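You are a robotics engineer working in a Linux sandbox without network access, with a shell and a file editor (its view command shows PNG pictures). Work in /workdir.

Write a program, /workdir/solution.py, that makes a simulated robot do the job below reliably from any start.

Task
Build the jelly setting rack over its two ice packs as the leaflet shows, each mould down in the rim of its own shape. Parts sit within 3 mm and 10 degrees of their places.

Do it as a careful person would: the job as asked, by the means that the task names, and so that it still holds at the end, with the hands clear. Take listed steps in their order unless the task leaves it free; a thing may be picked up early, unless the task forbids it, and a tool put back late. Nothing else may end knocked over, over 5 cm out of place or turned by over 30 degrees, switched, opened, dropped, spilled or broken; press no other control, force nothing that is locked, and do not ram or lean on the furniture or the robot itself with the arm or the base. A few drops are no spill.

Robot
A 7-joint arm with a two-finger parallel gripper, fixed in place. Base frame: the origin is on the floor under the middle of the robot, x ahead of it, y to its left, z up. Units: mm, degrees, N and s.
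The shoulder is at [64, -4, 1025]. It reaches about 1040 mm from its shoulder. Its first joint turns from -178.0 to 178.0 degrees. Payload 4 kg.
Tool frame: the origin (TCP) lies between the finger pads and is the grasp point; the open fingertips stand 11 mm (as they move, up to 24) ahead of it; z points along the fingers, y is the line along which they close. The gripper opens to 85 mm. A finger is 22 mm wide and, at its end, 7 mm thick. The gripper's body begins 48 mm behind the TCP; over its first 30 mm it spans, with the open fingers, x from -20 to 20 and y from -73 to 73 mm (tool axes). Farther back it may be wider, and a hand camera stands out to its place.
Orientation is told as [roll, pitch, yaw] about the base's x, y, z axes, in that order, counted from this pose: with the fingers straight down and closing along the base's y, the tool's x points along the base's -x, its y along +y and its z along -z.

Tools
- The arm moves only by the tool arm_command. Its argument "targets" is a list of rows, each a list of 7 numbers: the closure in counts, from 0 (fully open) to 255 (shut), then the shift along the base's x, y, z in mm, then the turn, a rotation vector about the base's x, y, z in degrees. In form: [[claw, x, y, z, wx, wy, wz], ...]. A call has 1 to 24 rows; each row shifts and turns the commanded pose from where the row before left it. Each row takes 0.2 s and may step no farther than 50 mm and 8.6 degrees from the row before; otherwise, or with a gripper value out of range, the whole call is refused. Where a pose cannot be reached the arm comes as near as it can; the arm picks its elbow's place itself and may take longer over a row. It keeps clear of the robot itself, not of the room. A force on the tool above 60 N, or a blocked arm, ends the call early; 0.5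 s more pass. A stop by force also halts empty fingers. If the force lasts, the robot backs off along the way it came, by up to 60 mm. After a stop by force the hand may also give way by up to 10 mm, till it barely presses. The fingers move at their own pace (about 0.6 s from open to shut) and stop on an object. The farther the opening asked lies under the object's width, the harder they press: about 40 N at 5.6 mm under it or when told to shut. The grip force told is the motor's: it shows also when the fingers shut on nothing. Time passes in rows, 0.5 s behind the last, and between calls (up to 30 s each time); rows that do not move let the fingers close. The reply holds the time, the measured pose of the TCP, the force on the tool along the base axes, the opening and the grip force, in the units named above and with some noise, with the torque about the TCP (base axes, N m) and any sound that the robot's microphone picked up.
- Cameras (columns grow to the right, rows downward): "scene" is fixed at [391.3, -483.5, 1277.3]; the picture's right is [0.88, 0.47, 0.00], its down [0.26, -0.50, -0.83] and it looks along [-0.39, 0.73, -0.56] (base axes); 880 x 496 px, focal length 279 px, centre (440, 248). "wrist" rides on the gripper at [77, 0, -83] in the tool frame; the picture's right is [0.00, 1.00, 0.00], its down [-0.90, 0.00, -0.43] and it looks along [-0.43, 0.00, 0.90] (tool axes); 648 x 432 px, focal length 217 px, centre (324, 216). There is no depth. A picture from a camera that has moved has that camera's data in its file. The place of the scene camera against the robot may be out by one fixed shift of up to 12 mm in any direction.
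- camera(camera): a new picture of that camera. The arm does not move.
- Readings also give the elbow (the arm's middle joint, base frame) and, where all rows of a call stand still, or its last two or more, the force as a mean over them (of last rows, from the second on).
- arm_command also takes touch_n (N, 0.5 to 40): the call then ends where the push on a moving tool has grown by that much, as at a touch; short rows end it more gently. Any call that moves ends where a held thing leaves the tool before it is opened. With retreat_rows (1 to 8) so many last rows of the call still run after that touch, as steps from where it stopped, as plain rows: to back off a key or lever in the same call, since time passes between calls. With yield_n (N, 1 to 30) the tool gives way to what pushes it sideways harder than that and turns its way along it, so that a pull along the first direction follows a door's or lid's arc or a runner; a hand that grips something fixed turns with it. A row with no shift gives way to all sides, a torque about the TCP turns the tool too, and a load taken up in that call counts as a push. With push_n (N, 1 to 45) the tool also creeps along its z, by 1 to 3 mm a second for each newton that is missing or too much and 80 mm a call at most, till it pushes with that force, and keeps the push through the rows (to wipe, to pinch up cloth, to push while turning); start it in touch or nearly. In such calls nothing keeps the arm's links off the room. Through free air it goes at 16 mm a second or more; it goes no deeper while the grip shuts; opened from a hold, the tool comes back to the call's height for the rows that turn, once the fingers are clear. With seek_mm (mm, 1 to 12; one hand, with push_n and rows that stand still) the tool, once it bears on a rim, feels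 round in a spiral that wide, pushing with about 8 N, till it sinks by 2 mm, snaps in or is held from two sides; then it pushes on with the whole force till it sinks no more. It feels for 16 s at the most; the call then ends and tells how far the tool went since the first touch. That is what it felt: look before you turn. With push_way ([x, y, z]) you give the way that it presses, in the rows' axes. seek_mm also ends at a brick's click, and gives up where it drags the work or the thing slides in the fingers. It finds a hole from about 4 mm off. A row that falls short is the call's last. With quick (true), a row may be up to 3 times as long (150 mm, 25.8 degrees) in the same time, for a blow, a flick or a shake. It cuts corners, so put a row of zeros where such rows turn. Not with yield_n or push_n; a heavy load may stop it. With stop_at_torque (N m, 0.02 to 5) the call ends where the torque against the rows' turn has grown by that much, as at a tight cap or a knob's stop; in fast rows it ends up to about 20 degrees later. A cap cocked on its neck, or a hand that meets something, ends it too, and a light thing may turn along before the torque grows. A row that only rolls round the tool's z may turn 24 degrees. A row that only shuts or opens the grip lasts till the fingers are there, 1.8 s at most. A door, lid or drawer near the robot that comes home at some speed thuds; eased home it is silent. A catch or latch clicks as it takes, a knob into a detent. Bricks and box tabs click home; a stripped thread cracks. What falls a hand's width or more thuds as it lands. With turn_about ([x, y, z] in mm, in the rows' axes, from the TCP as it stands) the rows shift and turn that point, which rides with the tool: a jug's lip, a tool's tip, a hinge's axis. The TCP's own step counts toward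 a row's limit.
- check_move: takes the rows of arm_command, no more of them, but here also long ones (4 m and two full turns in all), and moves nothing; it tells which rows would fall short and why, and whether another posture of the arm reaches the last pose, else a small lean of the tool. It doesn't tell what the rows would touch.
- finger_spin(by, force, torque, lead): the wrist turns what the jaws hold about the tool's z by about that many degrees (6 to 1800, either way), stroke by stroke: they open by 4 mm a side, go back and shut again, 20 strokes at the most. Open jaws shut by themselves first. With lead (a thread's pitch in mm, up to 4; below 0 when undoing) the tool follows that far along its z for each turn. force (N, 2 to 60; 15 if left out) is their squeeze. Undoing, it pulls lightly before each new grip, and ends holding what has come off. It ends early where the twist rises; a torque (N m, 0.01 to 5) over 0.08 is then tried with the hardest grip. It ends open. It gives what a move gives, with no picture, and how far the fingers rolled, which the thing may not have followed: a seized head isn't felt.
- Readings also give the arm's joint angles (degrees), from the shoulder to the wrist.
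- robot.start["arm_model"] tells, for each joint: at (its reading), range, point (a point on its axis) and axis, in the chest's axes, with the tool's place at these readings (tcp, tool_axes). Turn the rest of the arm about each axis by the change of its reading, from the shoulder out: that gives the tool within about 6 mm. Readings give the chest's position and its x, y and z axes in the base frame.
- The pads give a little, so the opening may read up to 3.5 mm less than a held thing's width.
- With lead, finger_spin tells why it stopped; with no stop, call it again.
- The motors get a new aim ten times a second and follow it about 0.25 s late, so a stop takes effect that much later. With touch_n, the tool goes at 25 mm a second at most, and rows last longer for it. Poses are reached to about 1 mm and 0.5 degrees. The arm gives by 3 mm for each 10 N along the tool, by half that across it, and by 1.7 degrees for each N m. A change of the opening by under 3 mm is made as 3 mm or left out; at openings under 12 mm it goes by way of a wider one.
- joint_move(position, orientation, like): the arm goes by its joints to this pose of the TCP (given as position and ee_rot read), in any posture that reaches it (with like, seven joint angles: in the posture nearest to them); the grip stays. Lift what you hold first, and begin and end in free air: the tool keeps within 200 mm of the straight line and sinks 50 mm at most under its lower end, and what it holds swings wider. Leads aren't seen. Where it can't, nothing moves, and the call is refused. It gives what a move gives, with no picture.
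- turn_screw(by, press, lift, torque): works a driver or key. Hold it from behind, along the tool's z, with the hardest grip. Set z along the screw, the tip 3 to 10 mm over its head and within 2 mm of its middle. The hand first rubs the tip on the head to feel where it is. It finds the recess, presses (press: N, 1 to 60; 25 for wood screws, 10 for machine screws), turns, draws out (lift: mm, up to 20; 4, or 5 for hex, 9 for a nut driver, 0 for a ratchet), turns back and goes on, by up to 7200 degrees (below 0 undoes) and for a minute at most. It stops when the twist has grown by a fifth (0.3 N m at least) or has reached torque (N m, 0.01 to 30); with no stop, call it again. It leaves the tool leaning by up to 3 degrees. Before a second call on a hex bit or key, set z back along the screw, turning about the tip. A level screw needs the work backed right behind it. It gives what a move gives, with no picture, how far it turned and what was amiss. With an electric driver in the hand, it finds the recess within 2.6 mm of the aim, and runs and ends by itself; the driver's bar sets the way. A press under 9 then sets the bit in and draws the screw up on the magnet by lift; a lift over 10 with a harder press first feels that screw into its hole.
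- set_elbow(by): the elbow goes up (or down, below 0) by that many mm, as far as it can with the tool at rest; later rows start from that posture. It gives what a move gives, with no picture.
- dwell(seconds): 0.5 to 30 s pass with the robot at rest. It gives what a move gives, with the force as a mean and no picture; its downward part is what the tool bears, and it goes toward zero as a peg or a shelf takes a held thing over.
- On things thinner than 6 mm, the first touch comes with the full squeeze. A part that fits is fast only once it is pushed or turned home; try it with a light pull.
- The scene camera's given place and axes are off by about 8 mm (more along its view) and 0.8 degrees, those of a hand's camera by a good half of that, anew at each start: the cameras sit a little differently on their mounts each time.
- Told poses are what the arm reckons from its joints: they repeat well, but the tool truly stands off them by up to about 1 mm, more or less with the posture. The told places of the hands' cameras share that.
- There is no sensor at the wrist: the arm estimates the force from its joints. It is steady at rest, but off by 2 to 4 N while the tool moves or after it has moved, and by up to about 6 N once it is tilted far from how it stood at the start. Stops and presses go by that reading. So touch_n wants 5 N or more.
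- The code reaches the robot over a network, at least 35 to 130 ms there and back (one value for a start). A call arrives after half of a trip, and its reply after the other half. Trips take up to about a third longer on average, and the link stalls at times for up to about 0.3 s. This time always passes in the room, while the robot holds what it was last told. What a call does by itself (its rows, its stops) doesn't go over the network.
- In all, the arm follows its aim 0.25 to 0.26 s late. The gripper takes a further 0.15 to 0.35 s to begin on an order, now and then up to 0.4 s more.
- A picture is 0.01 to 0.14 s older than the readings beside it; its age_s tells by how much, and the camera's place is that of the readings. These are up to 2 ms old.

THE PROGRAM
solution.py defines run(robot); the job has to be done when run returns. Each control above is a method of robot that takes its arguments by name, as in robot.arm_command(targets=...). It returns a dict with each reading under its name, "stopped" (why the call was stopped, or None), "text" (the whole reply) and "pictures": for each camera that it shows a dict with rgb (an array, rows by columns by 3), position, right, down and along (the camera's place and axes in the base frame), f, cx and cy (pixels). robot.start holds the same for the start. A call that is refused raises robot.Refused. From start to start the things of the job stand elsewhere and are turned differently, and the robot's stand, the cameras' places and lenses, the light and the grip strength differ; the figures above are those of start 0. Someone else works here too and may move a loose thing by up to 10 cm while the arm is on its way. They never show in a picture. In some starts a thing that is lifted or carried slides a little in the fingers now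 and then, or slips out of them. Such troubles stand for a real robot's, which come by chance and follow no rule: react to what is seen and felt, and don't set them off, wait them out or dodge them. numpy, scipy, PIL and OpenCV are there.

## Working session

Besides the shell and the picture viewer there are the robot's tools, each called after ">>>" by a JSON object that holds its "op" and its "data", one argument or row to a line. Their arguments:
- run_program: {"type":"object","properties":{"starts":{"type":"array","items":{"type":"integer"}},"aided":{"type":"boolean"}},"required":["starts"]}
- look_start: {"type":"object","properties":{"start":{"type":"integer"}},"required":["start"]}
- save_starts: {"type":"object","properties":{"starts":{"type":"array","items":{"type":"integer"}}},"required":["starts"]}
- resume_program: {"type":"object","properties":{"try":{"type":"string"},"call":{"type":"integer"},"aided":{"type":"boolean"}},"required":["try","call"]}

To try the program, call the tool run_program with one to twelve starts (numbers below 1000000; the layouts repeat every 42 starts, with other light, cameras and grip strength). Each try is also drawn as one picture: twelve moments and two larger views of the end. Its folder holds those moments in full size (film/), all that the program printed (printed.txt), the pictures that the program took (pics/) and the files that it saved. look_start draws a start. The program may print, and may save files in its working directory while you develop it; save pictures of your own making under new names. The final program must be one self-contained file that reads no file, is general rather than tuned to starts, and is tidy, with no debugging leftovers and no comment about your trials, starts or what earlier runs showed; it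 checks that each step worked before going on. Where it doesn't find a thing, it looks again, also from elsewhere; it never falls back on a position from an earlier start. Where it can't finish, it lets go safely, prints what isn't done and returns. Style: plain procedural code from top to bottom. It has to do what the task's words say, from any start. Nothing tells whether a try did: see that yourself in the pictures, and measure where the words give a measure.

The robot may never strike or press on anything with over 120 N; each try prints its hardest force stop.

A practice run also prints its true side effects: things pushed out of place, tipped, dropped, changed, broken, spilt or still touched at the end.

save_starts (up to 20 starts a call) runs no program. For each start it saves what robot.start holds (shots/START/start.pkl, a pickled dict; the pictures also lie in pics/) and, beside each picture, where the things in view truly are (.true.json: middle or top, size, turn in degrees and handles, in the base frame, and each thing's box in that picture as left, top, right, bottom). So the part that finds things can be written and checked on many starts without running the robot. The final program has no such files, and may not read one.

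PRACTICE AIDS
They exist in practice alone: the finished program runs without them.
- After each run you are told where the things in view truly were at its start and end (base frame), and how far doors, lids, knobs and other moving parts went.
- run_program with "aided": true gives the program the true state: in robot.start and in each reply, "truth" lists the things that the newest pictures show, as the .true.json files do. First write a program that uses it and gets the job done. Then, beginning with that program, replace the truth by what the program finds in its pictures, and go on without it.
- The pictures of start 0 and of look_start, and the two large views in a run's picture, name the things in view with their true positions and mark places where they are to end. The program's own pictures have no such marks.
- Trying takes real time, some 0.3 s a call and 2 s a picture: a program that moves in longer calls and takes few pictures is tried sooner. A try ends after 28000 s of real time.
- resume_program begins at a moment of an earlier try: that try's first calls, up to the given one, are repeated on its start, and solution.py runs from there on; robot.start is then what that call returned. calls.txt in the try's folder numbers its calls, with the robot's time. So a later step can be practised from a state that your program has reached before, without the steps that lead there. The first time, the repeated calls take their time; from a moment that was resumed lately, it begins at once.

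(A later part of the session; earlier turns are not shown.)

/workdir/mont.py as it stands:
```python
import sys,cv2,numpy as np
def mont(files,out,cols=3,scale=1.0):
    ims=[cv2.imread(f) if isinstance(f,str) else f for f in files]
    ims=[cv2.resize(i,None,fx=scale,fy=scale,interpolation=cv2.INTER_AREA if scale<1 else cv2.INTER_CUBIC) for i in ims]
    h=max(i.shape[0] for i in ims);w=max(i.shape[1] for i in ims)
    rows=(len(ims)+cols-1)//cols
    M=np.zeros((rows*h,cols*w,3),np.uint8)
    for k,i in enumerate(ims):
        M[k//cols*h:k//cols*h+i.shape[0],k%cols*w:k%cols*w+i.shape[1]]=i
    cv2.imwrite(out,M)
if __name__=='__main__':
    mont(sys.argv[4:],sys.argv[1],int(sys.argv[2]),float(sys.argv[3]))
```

View /workdir/view/a.png

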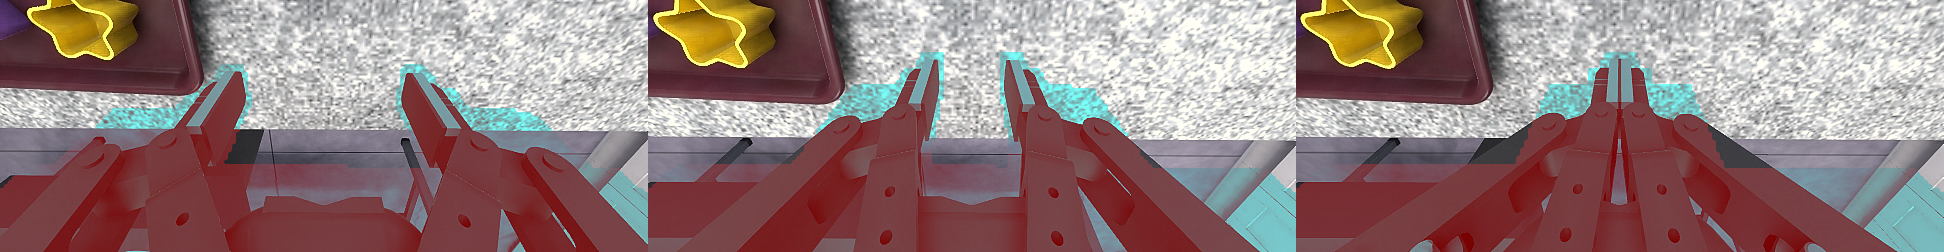

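```bash
cd /workdir && ls -la . src runs shots && cat src/1_parts.py
```

```text
.:
total 30068
drwxr-xr-x  8 agent agent     4096 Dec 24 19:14 .
drwxr-xr-x 22 root  root      4096 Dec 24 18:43 ..
-rw-r--r--  1 agent agent     4183 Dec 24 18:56 cal0.py
-rw-r--r--  1 agent agent 24365039 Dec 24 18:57 cal6.pkl
-rw-r--r--  1 agent agent      752 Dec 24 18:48 geo.py
-rw-r--r--  1 agent agent     1943 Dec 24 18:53 lib0.py
-rw-r--r--  1 agent agent     2873 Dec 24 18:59 m0.py
-rw-r--r--  1 agent agent      753 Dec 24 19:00 m1.py
-rw-r--r--  1 agent agent     1751 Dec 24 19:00 m2.py
-rw-r--r--  1 agent agent     1237 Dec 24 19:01 m3.py
-rw-r--r--  1 agent agent      618 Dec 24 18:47 mont.py
-rw-r--r--  1 agent agent     1410 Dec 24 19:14 off.py
-rw-r--r--  1 agent agent    35166 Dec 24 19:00 outl.pkl
drwxr-xr-x  2 agent agent     4096 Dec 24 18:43 pics
drwxr-xr-x  6 agent agent     4096 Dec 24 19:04 runs
-rw-r--r--  1 agent agent     1082 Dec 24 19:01 shapes.pkl
drwxr-xr-x 22 agent agent     4096 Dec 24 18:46 shots
-rw-r--r--  1 agent agent     4552 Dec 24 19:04 solution.py
drwxr-xr-x  2 agent agent     4096 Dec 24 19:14 src
drwxr-xr-x  3 agent agent     4096 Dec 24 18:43 start0
-rw-r--r--  1 agent agent  6291906 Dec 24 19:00 tops.pkl
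drwxr-xr-x  2 agent agent     4096 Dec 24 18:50 view

runs:
total 24
drwxr-xr-x 6 agent agent 4096 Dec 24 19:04 .
drwxr-xr-x 8 agent agent 4096 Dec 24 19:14 ..
drwxr-xr-x 3 agent agent 4096 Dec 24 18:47 002_start1
drwxr-xr-x 4 agent agent 4096 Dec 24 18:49 003_start0
drwxr-xr-x 4 agent agent 4096 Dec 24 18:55 004_start6
drwxr-xr-x 4 agent agent 4096 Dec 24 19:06 005_start6

shots:
total 88
drwxr-xr-x 22 agent agent 4096 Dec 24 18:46 .
drwxr-xr-x  8 agent agent 4096 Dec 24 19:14 ..
drwxr-xr-x  3 agent agent 4096 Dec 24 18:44 0
drwxr-xr-x  3 agent agent 4096 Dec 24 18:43 1
drwxr-xr-x  3 agent agent 4096 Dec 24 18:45 10
drwxr-xr-x  3 agent agent 4096 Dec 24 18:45 11
drwxr-xr-x  3 agent agent 4096 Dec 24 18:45 12
drwxr-xr-x  3 agent agent 4096 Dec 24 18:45 13
drwxr-xr-x  3 agent agent 4096 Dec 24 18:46 14
drwxr-xr-x  3 agent agent 4096 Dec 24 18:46 15
drwxr-xr-x  3 agent agent 4096 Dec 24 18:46 16
drwxr-xr-x  3 agent agent 4096 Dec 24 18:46 17
drwxr-xr-x  3 agent agent 4096 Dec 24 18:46 18
drwxr-xr-x  3 agent agent 4096 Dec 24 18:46 19
drwxr-xr-x  3 agent agent 4096 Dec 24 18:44 2
drwxr-xr-x  3 agent agent 4096 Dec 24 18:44 3
drwxr-xr-x  3 agent agent 4096 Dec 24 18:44 4
drwxr-xr-x  3 agent agent 4096 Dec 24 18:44 5
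drwxr-xr-x  3 agent agent 4096 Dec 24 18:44 6
drwxr-xr-x  3 agent agent 4096 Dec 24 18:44 7
drwxr-xr-x  3 agent agent 4096 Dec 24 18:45 8
drwxr-xr-x  3 agent agent 4096 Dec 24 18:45 9

src:
total 36
drwxr-xr-x 2 agent agent  4096 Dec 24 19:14 .
drwxr-xr-x 8 agent agent  4096 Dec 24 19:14 ..
-rw-r--r-- 1 agent agent  9871 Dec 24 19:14 1_parts.py
-rw-r--r-- 1 agent agent 15722 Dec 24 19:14 2_vision.py
"""Builds the jelly setting rack in its ice pan.

The order is the leaflet's: two ice packs, the white deck, its six moulds, four posts, the teal
deck, its six moulds. Every part is found, followed in the hand and checked in its place by
fitting its edges to pictures of the wrist camera. Lengths are in mm, angles in degrees. A pose is
a 4 x 4 matrix; a part's origin is the middle of its underside.
"""
import cv2
import numpy as np
from scipy.interpolate import CubicSpline
from scipy.optimize import least_squares
from scipy.spatial.transform import Rotation

# ---------------------------------------------------------------- the kit

# The middle line of each mould's lip: its symmetry, and its radii over half of one sector.
LIPS = {
    "heart": (1, [11.9, 12.2, 13.3, 15.2, 16.9, 18.4, 19.6, 20.7, 21.5, 22.0, 22.4, 22.5, 22.3, 21.8, 21.0, 20.1,
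                  19.1, 18.1, 17.1, 16.4, 15.8, 15.3, 15.1, 14.9, 15.0, 15.2, 15.7, 16.4, 17.4, 18.2, 18.5]),
    "star": (5, [23.0, 22.7, 21.9, 20.4, 18.9, 17.6, 16.6, 15.9, 15.6]),
    "leaf": (2, [27.3, 26.9, 25.4, 23.7, 22.3, 21.0, 20.0, 19.1, 18.3, 17.6, 17.0, 16.5, 16.1, 15.8, 15.5, 15.3,
                 15.2, 15.1, 15.1]),
    "square": (4, [17.9, 18.0, 18.2, 18.7, 19.4, 20.3, 21.5, 22.7, 23.1]),
    "triangle": (3, [22.9, 22.6, 21.7, 19.9, 18.4, 17.2, 16.3, 15.5, 15.0, 14.6, 14.3, 14.1, 14.1]),
    "hexagon": (6, [20.8, 20.6, 20.0, 19.4, 19.1, 18.9, 18.8]),
}
# The rims of a deck as (shape, x, y, turn); each has a twin half a turn round the deck's middle.
RIMS = {
    "white deck": [("star", 0, 37.2, 90), ("leaf", 58, 37, 30), ("heart", -58, 38.3, 90)],
    "teal deck": [("triangle", 0, 37.1, 90), ("hexagon", 58, 37, 90), ("square", -58, 37, 0)],
}
SOCKETS = [(98, 55), (-98, 55), (98, -55), (-98, -55)]
POCKETS = [(42, 0), (-42, 0)]
TRAY_FLOOR, PAN_FLOOR, LEDGE, PLATE, SOCKET, RIM, MOULD, POST, PEG = 3, 3, 28, 3, 10, 8, 24, 50, 8
COUNT = {"pan": 1, "pack": 2, "white deck": 1, "teal deck": 1, "post": 4, **{shape: 2 for shape in LIPS}}
FOLD = {"pan": 2, "pack": 2, "white deck": 2, "teal deck": 2, "post": 12, **{k: v[0] for k, v in LIPS.items()}}
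HUE = {"heart": 330, "star": 48, "leaf": 130, "square": 212, "triangle": 272, "hexagon": 24,
       "pack": 208, "teal deck": 172}
GREY = np.array([1, 1, 1]) / 3
TONE = {"pack": np.array([-0.7, 0, 0.7]), "teal deck": np.array([-0.7, 0.7, 0])}

# ---------------------------------------------------------------- the robot

SHOULDER = np.array([60, 0, 1024.7])
WRIST_TO_TCP, ARM_REACH = 309.5, 731
CAMERA_IN_TOOL, CAMERA_SLANT = np.array([77, 0, -83]), 25.5
OPEN = 85
COUNTER_GUESS = 740

state = {}


class Setback(Exception):
    """A step did not go as it should; the text tells how."""


# ---------------------------------------------------------------- poses and outlines

def pose(x=0, y=0, z=0, yaw=0):
    return frame([x, y, z], Rotation.from_euler("z", yaw, degrees=True).as_matrix())


def frame(position, axes):
    result = np.eye(4)
    result[:3, :3], result[:3, 3] = axes, position
    return result


def tool_pose(position, heading, lean, roll=0):
    """The camera's side faces `heading`; with a positive lean the fingers point that way too."""
    return frame(position, Rotation.from_euler("ZYX", [heading, -lean, 180 + roll], degrees=True).as_matrix())


def tool_angles(tool):
    heading, pitch, roll = Rotation.from_matrix(tool[:3, :3]).as_euler("ZYX", degrees=True)
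    return np.array([heading, -pitch, wrap(roll - 180)])


def apply(where, points):
    return np.asarray(points) @ where[:3, :3].T + where[:3, 3]


def raised(where, height):
    return pose(z=height) @ where


def wrap(angle, period=360):
    return (angle + period / 2) % period - period / 2


def yaw_of(where):
    return np.degrees(np.arctan2(where[1, 0], where[0, 0]))


def tilt_of(where):
    return np.degrees(np.arccos(np.clip(where[2, 2], -1, 1)))


def turn_between(a, b):
    """The rotation vector, in the base's axes, that takes pose a to pose b."""
    return Rotation.from_matrix(b[:3, :3] @ a[:3, :3].T).as_rotvec(degrees=True)


def apart(a, b):
    return np.linalg.norm(a[:2, 3] - b[:2, 3])


def unit(vectors):
    return vectors / np.maximum(np.linalg.norm(vectors, axis=-1, keepdims=True), 1e-9)


def circle(radius, count=24, at=(0, 0)):
    """Outlines are pairs of points and outward normals in the plane."""
    angles = np.arange(count) * 2 * np.pi / count
    normals = np.c_[np.cos(angles), np.sin(angles)]
    return normals * radius + at, normals


def rectangle(half_x, half_y, corner, spacing=4, at=(0, 0)):
    """The four straight sides, without the corners."""
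    points, normals = [], []
    for sign in (1, -1):
        for x in np.linspace(corner - half_x, half_x - corner, max(2, int(2 * (half_x - corner) / spacing))):
            points.append([x, sign * half_y])
            normals.append([0, sign])
        for y in np.linspace(corner - half_y, half_y - corner, max(2, int(2 * (half_y - corner) / spacing))):
            points.append([sign * half_x, y])
            normals.append([sign, 0])
    return np.array(points) + at, np.array(normals, float)


def lip(shape, offset, count=60, at=(0, 0), turn=0):
    fold, radii = LIPS[shape]
    radii = np.r_[radii, radii[-2::-1]]
    radius = CubicSpline(np.linspace(0, 2 * np.pi / fold, len(radii)), radii, bc_type="periodic")
    angles = np.arange(count) * 2 * np.pi / count
    out = np.c_[np.cos(angles), np.sin(angles)]
    normals = unit(out * radius(angles)[:, None] - out[:, ::-1] * [-1, 1] * radius(angles, 1)[:, None])
    spin = pose(yaw=turn)[:2, :2]
    return (out * radius(angles)[:, None] + offset * normals) @ spin.T + at, normals @ spin.T


def rims_of(deck):
    return [(shape, side * x, side * y, turn + 90 - 90 * side) for shape, x, y, turn in RIMS[deck] for side in (1, -1)]


def at_height(points, height):
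    return np.c_[points, np.full(len(points), height)]


# ---------------------------------------------------------------- what the parts look like

def edge(outline, height, tone=None, side=0, line=False):
    """Edge points. Across them `tone` falls outward (None: any change of colour), or is high on a
    thin line. With side 1 they count where they face away from the camera, with -1 toward it."""
    points, normals = outline
    count = len(points)
    return {"points": at_height(points, height), "normals": at_height(normals, 0),
            "tone": np.tile(np.zeros(3) if tone is None else tone, (count, 1)),
            "side": np.full(count, side), "line": np.full(count, line)}


def edges_of(kind):
    tone = TONE.get(kind, GREY)
    if kind in LIPS:
        parts = [edge(lip(kind, -1), MOULD, -GREY), edge(lip(kind, 1), MOULD, GREY, -1),
                 edge(lip(kind, 1), MOULD, None, 1), edge(lip(kind, -1.1), 2, None, -1)]
    elif kind == "pack":
        parts = [edge(rectangle(25, 37.5, 5, 2.5), 16.7, tone, 1), edge(rectangle(25, 37.5, 5, 2.5), 3.7, tone, -1)]
        parts += [edge(rectangle(15.7, 2.6, 1.5, 3, (0, y)), 20, -GREY) for y in (-18.7, 0, 18.7)]
    elif kind == "post":
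        parts = [edge(circle(9, 40), POST, GREY), edge(circle(9, 40), 0, None, -1),
                 edge(circle(2.2, 10), POST + PEG, GREY), edge(circle(3.8, 16), POST, -GREY, -1)]
    elif kind == "pan":
        parts = [edge(rectangle(116, 73.5, 20), 38, GREY, line=True), edge(rectangle(114.9, 72.4, 20), 38, -GREY)]
        parts += [edge(rectangle(8.6, 59.8, 2, 3, (x, 0)), LEDGE, GREY) for x in (99, -99)]
    else:
        parts = [edge(rectangle(110, 67.5, 24), PLATE, tone, 1), edge(rectangle(110, 67.5, 24), 1, tone, -1)]
        parts += [edge(circle(11, 20, at), SOCKET, GREY) for at in SOCKETS]
        parts += [edge(circle(4.5, 14, at), SOCKET - 1, -GREY) for at in SOCKETS]
        parts += [edge(lip(shape, 2.8, 30, (x, y), turn), PLATE + RIM, GREY, line=True)
                  for shape, x, y, turn in rims_of(kind)]
    return {key: np.concatenate([part[key] for part in parts]) for key in parts[0]}


def solids_of(kind):
    """A part as upright prisms: (outline points, underside, top)."""
    if kind in LIPS:
        return [(lip(kind, 1)[0], 0, MOULD)]
    if kind == "pack":
        return [(rectangle(25, 37.5, 0)[0], 0, 20)]
    if kind == "post":
        return [(circle(9)[0], 0, POST), (circle(4, 8)[0], -PEG, POST + PEG)]
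    if kind == "pan":
        return [(rectangle(117, 74.5, 0)[0], 0, 38)] + \
               [(rectangle(9, 60, 0, at=(x, 0))[0], 0, LEDGE) for x in (99, -99)]
    return [(rectangle(110, 67.5, 0)[0], 0, PLATE), (rectangle(28, 4, 0, 2)[0], 0, 36)] + \
           [(circle(11, at=at)[0], 0, SOCKET) for at in SOCKETS] + \
           [(lip(shape, 3.5, 40, (x, y), turn)[0], 0, PLATE + RIM) for shape, x, y, turn in rims_of(kind)]


def skin_of(kind):
    """Points on the walls of a part's prisms."""
    return np.vstack([at_height(points, z) for points, low, top in solids_of(kind)
                      for z in np.linspace(low, top, int((top - low) / 5) + 2)])


EDGES = {kind: edges_of(kind) for kind in COUNT}
SKIN = {kind: skin_of(kind) for kind in COUNT}


def fingertip(opening):
    """How far the fingertips stand ahead of the TCP."""
    return np.sqrt(57.15 ** 2 - (opening / 2 - 5.3) ** 2) - 32.9


def hand_boxes(opening):
    """The hand as boxes (low corner, high corner) in the tool frame; the camera's comes last."""
    half, tip = opening / 2, fingertip(opening)
    boxes = []
    for low, high in (([-11, half, tip - 16], [11, half + 7.5, tip]),
                      ([-11, half, tip - 38], [11, half + 13, tip - 16]),
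                      ([-19, half, -48], [19, half + 26, tip - 38])):
        boxes += [(low, high), ([low[0], -high[1], low[2]], [high[0], -low[1], high[2]])]
    boxes += [([-20, -73, -78], [20, 73, -48]), ([-42, -48, -200], [42, 48, -75]), ([40, -46, -115], [100, 46, -68])]
    return np.array(boxes, float)
```

```bash
cd /workdir && cat src/2_vision.py && cat off.py
```

```text
# ---------------------------------------------------------------- pictures

def look():
    """A picture of the wrist camera, with the camera's corrected place."""
    picture = state["robot"].camera(camera="wrist")["pictures"]["wrist"]
    left, _, right = np.linalg.svd(np.stack([picture["right"], picture["down"], picture["along"]], 1))
    told = frame(picture["position"], left @ right)
    return {"rgb": np.asarray(picture["rgb"], np.float32) / 255 * state["balance"], "told": told,
            "camera": told @ state["mount"], "f": picture["f"],
            "centre": np.array([picture["cx"], picture["cy"]]) - 0.5,
            "tool": state["tool"], "opening": state["opening"]}


def project(view, points):
    local = (points - view["camera"][:3, 3]) @ view["camera"][:3, :3]
    return local[..., :2] / np.maximum(local[..., 2:], 1) * view["f"] + view["centre"]


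def rays(view, pixels):
    flat = (pixels - view["centre"]) / view["f"]
    return np.concatenate([flat, np.ones_like(flat[..., :1])], -1) @ view["camera"][:3, :3].T


def on_plane(view, pixels, height):
    eye, ways = view["camera"][:3, 3], rays(view, pixels)
    return eye + ways * (height - eye[2]) / ways[..., 2:]


def sample(image, pixels):
    return cv2.remap(image, pixels.astype(np.float32), None, cv2.INTER_LINEAR)


def behind_boxes(view, points, where, boxes):
    """Which points are hidden by boxes given in the frame `where`."""
    back = np.linalg.inv(where)
    eye = apply(back, view["camera"][:3, 3])
    ways = apply(back, points) - eye + 1e-9
    ends = (boxes[:, :, None] - eye) / ways
    enter, leave = ends.min(1).max(-1), ends.max(1).min(-1)
    return ((enter < leave) & (enter < 0.98) & (leave > 0)).any(0)


def in_sight(view, points, apart_from=None):
    """Which points lie in the picture and are hidden neither by the hand nor by another part."""
    pixels = project(view, points)
    seen = ((pixels > 4) & (pixels < np.array(view["rgb"].shape[1::-1]) - 5)).all(1)
    seen &= ~behind_boxes(view, points, view["tool"], hand_boxes(view["opening"])[:-1])
    for thing in state["things"] if apart_from else []:
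        if thing is apart_from or thing["kind"] == "pan":
            continue
        boxes = np.array([[[*outline.min(0), low], [*outline.max(0), top]]
                          for outline, low, top in solids_of_cached(thing["kind"])[:2]])
        seen &= ~behind_boxes(view, points, pose_of(thing, view["tool"]), boxes)
    return seen


SOLIDS = {kind: solids_of(kind) for kind in COUNT}


def solids_of_cached(kind):
    return SOLIDS[kind]


def pose_of(thing, tool):
    return tool @ thing["in hand"] if "in hand" in thing else thing["pose"]


def free_pixels(view):
    """1 where the picture shows the room, 0 where it shows the hand."""
    if "free" not in view:
        rows, columns = view["rgb"].shape[:2]
        pixels = np.stack(np.meshgrid(np.arange(0, columns, 4) + 1.5, np.arange(0, rows, 4) + 1.5), -1)
        far = view["camera"][:3, 3] + 500 * rays(view, pixels.reshape(-1, 2))
        free = ~behind_boxes(view, far, view["tool"], hand_boxes(view["opening"])[:-1]).reshape(pixels.shape[:2])
        view["free"] = cv2.resize(cv2.erode(free.astype(np.float32), np.ones((3, 3))), (columns, rows))
    return view["free"]


def from_above(view, grid, height):
    """The picture laid onto a level plane, and how far each cell of it can be trusted."""
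    points = np.dstack([grid, np.full(grid.shape[:2], height)])
    pixels = project(view, points)
    steepness = -unit(points - view["camera"][:3, 3])[..., 2]
    trust = cv2.erode((sample(free_pixels(view), pixels) > 0.99).astype(np.float32), np.ones((5, 5)))
    return sample(view["rgb"], pixels), trust * np.clip((steepness - 0.5) * 4, 0, 1).astype(np.float32)


def plane_grid(low, high, cell):
    return np.stack(np.meshgrid(np.arange(low[0], high[0], cell), np.arange(low[1], high[1], cell)), -1)


def colour_mask(kind, rgb):
    """Which pixels have the colour of this kind of part."""
    hue, saturation, value = np.moveaxis(cv2.cvtColor(rgb.astype(np.float32), cv2.COLOR_RGB2HSV), -1, 0)
    if kind in HUE:
        return (abs(wrap(hue - HUE[kind])) < 17) & (saturation > 0.3) & (value > 0.08)
    return (saturation < 0.22) & (value > 0.12)


# ---------------------------------------------------------------- the camera's true place

def texture_matches(views, reach):
    """Spots of the speckled counter that show in two pictures: (picture, picture, pixel, pixel)."""
    eyes = np.array([view["camera"][:2, 3] for view in views])
    grid, half, maps = plane_grid(eyes.min(0) - 260, eyes.max(0) + 260, 1), 17, []
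    for view in views:
        rgb, trust = from_above(view, grid, state["counter"])
        smooth = cv2.blur(rgb, (5, 5))
        fine = cv2.GaussianBlur(rgb.mean(2), (0, 0), 1) - cv2.GaussianBlur(rgb.mean(2), (0, 0), 5)
        grain = cv2.medianBlur(np.clip(abs(fine) / (smooth.mean(2) + 0.05) * 2000, 0, 255).astype(np.uint8), 15)
        usable = (trust > 0.5) & (np.ptp(smooth, axis=2) < 0.3 * smooth.max(2)) & (grain > 16)
        maps.append((fine, cv2.erode(usable.astype(np.uint8), np.ones((2 * half + 1, 2 * half + 1)))))
    matches, border = [], half + reach + 1
    for i, j in zip(*np.triu_indices(len(views), 1)):
        spots = np.argwhere((maps[i][1] & maps[j][1])[border:-border:16, border:-border:16]) * 16 + border
        for row, column in spots[::len(spots) // 40 + 1]:
            patch = maps[i][0][row - half:row + half + 1, column - half:column + half + 1]
            around = maps[j][0][row - border:row + border + 1, column - border:column + border + 1]
            score = cv2.matchTemplate(around, patch, cv2.TM_CCOEFF_NORMED)
            r, c = np.array(np.unravel_index(score[1:-1, 1:-1].argmax(), (2 * reach + 1, 2 * reach + 1))) + 1
            if score[r, c] > 0.65:
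                shift = np.array([c + peak_offset(*score[r, c - 1:c + 2]), r + peak_offset(*score[r - 1:r + 2, c])])
                spot = np.r_[grid[row, column], state["counter"]]
                matches.append([i, j, *project(views[i], spot), *project(views[j], spot + [*(shift - reach - 1), 0])])
    return np.array(matches).reshape(-1, 6)


def peak_offset(before, peak, after):
    return np.clip((before - after) / np.minimum(2 * (before - 2 * peak + after), -1e-9), -0.5, 0.5)


def small_move(values):
    return frame(values[:3], Rotation.from_rotvec(values[3:], degrees=True).as_matrix())


def calibrate(views):
    """Finds the camera's seat on its mount, the counter's height and the colour cast."""
    spread = np.r_[[5] * 3, [0.5] * 3, 10, np.tile([0.3] * 3 + [0.03] * 3, len(views))]
    values = np.zeros(len(spread))

    def misfit(trial):
        gaps = np.zeros((len(matches), 2))
        for k, view in enumerate(views):
            view["camera"] = view["told"] @ small_move(trial[:6]) @ small_move(trial[7 + 6 * k:13 + 6 * k])
            for end, sign in ((0, 1), (1, -1)):
                mine = matches[:, end] == k
                spots = on_plane(view, matches[mine, 2 + 2 * end:4 + 2 * end], COUNTER_GUESS + trial[6])
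                gaps[mine] += sign * spots[:, :2]
        return gaps.ravel()

    for reach, tolerances in ((22, (5, 2, 0.7, 0.3)), (4, (0.5, 0.25, 0.25))):
        matches = texture_matches(views, reach)
        if len(matches) < 40:
            raise Setback("the counter shows too little texture to calibrate the camera")
        for tolerance in tolerances:
            weight = 1 / np.sqrt(1 + (misfit(values) / tolerance) ** 2) / tolerance / 1.5
            values = least_squares(lambda trial: np.r_[misfit(trial) * weight, trial / spread], values, max_nfev=3).x
        state["mount"], state["counter"] = small_move(values[:6]), COUNTER_GUESS + values[6]
        error = np.median(abs(misfit(values)))
    if error > 0.4:
        raise Setback("the camera's pictures do not agree with each other")
    colour = np.median([views[int(i)]["rgb"][int(v) - 4:int(v) + 5, int(u) - 4:int(u) + 5].mean((0, 1))
                        for i, _, u, v, _, _ in matches], 0)
    state["balance"] = (colour.mean() / colour).astype(np.float32)
    for view in views:
        view["rgb"] *= state["balance"]


# ---------------------------------------------------------------- fitting parts to pictures

def visible_edges(view, thing, where):
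    """The edge points of a part that the camera can see if the part stands at `where`."""
    edges = EDGES[thing["kind"]]
    points, normals = apply(where, edges["points"]), edges["normals"] @ where[:3, :3].T
    facing = (unit(points - view["camera"][:3, 3]) * normals).sum(1)
    keep = (edges["side"] == 0) | (edges["side"] > 0) & (facing > -0.05) | (edges["side"] < 0) & (facing < -0.17)
    keep &= in_sight(view, points, thing) & (edges["points"][:, 2] >= thing.get("sunk", 0))
    return {key: values[keep] for key, values in edges.items()}


def edge_strength(view, edges, where, offsets):
    """Where the edge points fall in the picture, the way across them, and how much the picture
    looks like such an edge at these offsets (pixels) along that way."""
    points, normals = apply(where, edges["points"]), edges["normals"] @ where[:3, :3].T
    pixels = project(view, points)
    along = unit(project(view, points + 0.1 * np.cross(normals, where[:3, 2])) - pixels)
    across = along[:, ::-1] * [1, -1]
    across *= np.sign((across * (project(view, points + 0.1 * normals) - pixels)).sum(1))[:, None]

    def colour(shift):
        spots = pixels[:, None] + across[:, None] * (offsets + shift)[None, :, None]
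        return (sample(view["rgb"], spots + 0.6 * along[:, None]) + sample(view["rgb"], spots - 0.6 * along[:, None])) / 2

    inner, outer, tone = colour(-0.8), colour(0.8), edges["tone"][:, None]
    strength = np.where(edges["tone"].any(1)[:, None], ((inner - outer) * tone).sum(2),
                        np.linalg.norm(inner - outer, axis=2) / 1.7)
    if edges["line"].any():
        middle = colour(0)
        drops = np.stack([((middle - colour(shift)) * tone).sum(2) for shift in (-2, 2)])
        strength = np.where(edges["line"][:, None], np.minimum(drops.mean(0), 3 * drops.min(0)), strength)
    return pixels, across, strength / ((inner + outer).mean((1, 2))[:, None] / 2 + 0.15)


def agreement(view, edges, where):
    """From 0 (chance) to 1: how well the picture shows these edges."""
    if len(edges["points"]) < 12:
        return 0.0
    strength = edge_strength(view, edges, where, np.zeros(1))[2][:, 0]
    return np.tanh(strength[edges["tone"].any(1)] / 0.04).mean()


def fit(thing, views, start, spread, axes=np.eye(3)):
    """Moves a part from `start` onto its edges in the pictures. `spread` tells how far it may be
    off along and about the given axes."""
    middle = apply(start, [0, 0, SKIN[thing["kind"]][:, 2].max() * 0.7])
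    about, values, where = frame(middle, axes), np.zeros(6), start
    seen = [(view, visible_edges(view, thing, start)) for view in views]
    seen = [(view, edges) for view, edges in seen if len(edges["points"]) >= 12]

    def moved(trial):
        return about @ small_move(trial) @ np.linalg.inv(about) @ start

    for reach in (3, 2.5, 2, 1.5, 1.5):
        normal, pull = np.diag(1 / np.square(spread)), -values / np.square(spread)
        offsets = np.arange(-reach - 0.5, reach + 0.6, 0.5)
        for view, edges in seen:
            pixels, across, strength = edge_strength(view, edges, where, offsets)
            core, rows = strength[:, 1:-1], np.arange(len(pixels))
            peaks = core * (core >= strength[:, :-2]) * (core > strength[:, 2:])
            best = (peaks * np.exp(-0.7 * (offsets[1:-1] / reach) ** 2)).argmax(1)
            gap = offsets[best + 1] + 0.5 * peak_offset(*(strength[rows, best + k] for k in range(3)))
            weight = np.tanh(np.maximum(peaks[rows, best] - 0.008, 0) / 0.05) / (1 + (3 * gap / reach) ** 2)
            weight *= 4 * min(1, 60 / len(gap))
            slopes = np.stack([((project(view, apply(moved(values + 0.01 * step), edges["points"])) - pixels)
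                                * across).sum(1) / 0.01 for step in np.eye(6)], 1)
            normal += slopes.T @ (slopes * weight[:, None])
            pull += slopes.T @ (weight * gap)
        values = values + np.linalg.solve(normal, pull)
        where = moved(values)
    counts = [len(edges["points"]) for _, edges in seen]
    quality = np.average([agreement(view, edges, where) for view, edges in seen], weights=counts) if seen else 0.0
    return where, quality


LEVEL = np.array([5, 5, 0.01, 0.01, 0.01, 8])


def has_colour(thing, views, where):
    kind = thing["kind"]
    outline, _, top = SOLIDS[kind][0]
    points = apply(where, at_height(0.7 * outline, top))
    votes = np.concatenate([colour_mask(kind, sample(view["rgb"], project(view, points)[None]))[0]
                            [in_sight(view, points, thing)] for view in views])
    return len(votes) > 5 and votes.mean() > 0.6


def candidates(kind, views, low, high, height, yaws):
    """Level poses within a region at which the pictures show the edges of this kind of part."""
    edges, cell = EDGES[kind], 1 if kind in LIPS or kind == "post" else 1.5
    use = (edges["side"] >= 0) & ~edges["line"]
    points, normals, tone = edges["points"][use], edges["normals"][use, :2], TONE.get(kind, GREY)
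    signs = np.where(edges["tone"][use].any(1), np.sign(edges["tone"][use] @ tone), 1)
    half = int(np.linalg.norm(points[:, :2], axis=1).max() / cell) + 2
    grid = plane_grid(np.array(low) - half * cell, np.array(high) + half * cell, cell)
    slopes = {}
    for z in np.unique(points[:, 2]):
        total, weight = np.zeros(grid.shape, np.float32), 0.3
        for view in views:
            rgb, trust = from_above(view, grid, height + z)
            flat = cv2.GaussianBlur(rgb @ tone.astype(np.float32), (0, 0), 0.8)
            slope = np.dstack([cv2.Sobel(flat, -1, 1, 0), cv2.Sobel(flat, -1, 0, 1)]) / 8
            total -= slope * (trust / (np.linalg.norm(slope, axis=2) + 0.02))[..., None]
            weight = weight + trust
        slopes[z] = total / weight[..., None]
    best, best_yaw = np.full(grid.shape[:2], -1.0), np.zeros(grid.shape[:2])
    for yaw in yaws:
        spin, score = pose(yaw=yaw)[:2, :2], 0
        cells = np.rint(points[:, :2] @ spin.T / cell).astype(int) + half
        for z, slope in slopes.items():
            kernel, mine = np.zeros((2 * half + 1, 2 * half + 1, 2), np.float32), points[:, 2] == z
            np.add.at(kernel, (cells[mine, 1], cells[mine, 0]), (normals @ spin.T * signs[:, None])[mine])
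            score = score + cv2.matchTemplate(slope, kernel, cv2.TM_CCORR) / len(points)
        inside = np.s_[half:-half, half:-half]
        best_yaw[inside][score > best[inside]] = yaw
        best[inside] = np.maximum(best[inside], score)
    peaks = np.argwhere((best > 0.12) & (best >= cv2.dilate(best, np.ones((13, 13)))))
    peaks = sorted(peaks, key=lambda peak: -best[tuple(peak)])[:3 * COUNT[kind] + 2]
    return [pose(*grid[row, column], height, best_yaw[row, column]) for row, column in peaks]


def find(thing, views, low, high, height, yaws=None):
    """The poses in a region that pass as this part, the most convincing first."""
    kind = thing["kind"]
    if yaws is None:
        yaws = [0] if kind == "post" else np.arange(0, 360 / FOLD[kind], 6 if kind in LIPS else 3)
    found = []
    for start in candidates(kind, views, low, high, height, yaws):
        where, quality = fit(thing, views, start, LEVEL)
        if quality > CONVINCING and has_colour(thing, views, where):
            found.append((quality, where))
    return [where for _, where in sorted(found, key=lambda entry: -entry[0])]


CONVINCING = 0.45
import pickle,sys,glob,time
import numpy as np
np.set_printoptions(suppress=True,linewidth=200,precision=2)
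exec(''.join(open(f).read() for f in sorted(glob.glob('/workdir/src/[0-9]_*.py'))))
from mont import mont
def oldview(r):
    p=r['pictures']['wrist']
    l,_,rr=np.linalg.svd(np.stack([p['right'],p['down'],p['along']],1)); told=frame(p['position'],l@rr)
    s,c=np.sin(np.radians(25.53)),np.cos(np.radians(25.53))
    nom=frame(CAMERA_IN_TOOL,np.array([[0,1,0],[-c,0,-s],[-s,0,c]]).T)
    return dict(rgb=p['rgb'].astype(np.float32)/255*state['balance'],told=told,camera=told@state['mount'],f=p['f'],centre=np.array([p['cx'],p['cy']])-.5,tool=told@np.linalg.inv(nom),opening=r['state']['gripper_width'] if 'state' in r else 85)
def overlay(view,items,box=None,s=3):
    im=np.clip(view['rgb'][:,:,::-1]*255,0,255).astype(np.uint8)
    x0,y0,x1,y1=box or (0,0,648,432)
    im=cv2.resize(im[y0:y1,x0:x1],None,fx=s,fy=s,interpolation=cv2.INTER_CUBIC)
    for th,w in items:
        e=visible_edges(view,th,w)
        for q in project(view,apply(w,e['points'])):
            cv2.circle(im,tuple(np.rint(((q-[x0,y0]+.5)*s-.5)*16).astype(int)),14,(0,0,255) if th['kind'] not in('heart','hexagon') else (0,255,0),-1,cv2.LINE_AA,4)
    return im
def sp(w): return '(%.1f %.1f %.1f y%.1f t%.1f)'%(*w[:3,3],yaw_of(w),tilt_of(w))
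state.update(balance=np.ones(3,np.float32),mount=np.eye(4),counter=740,things=[])
```

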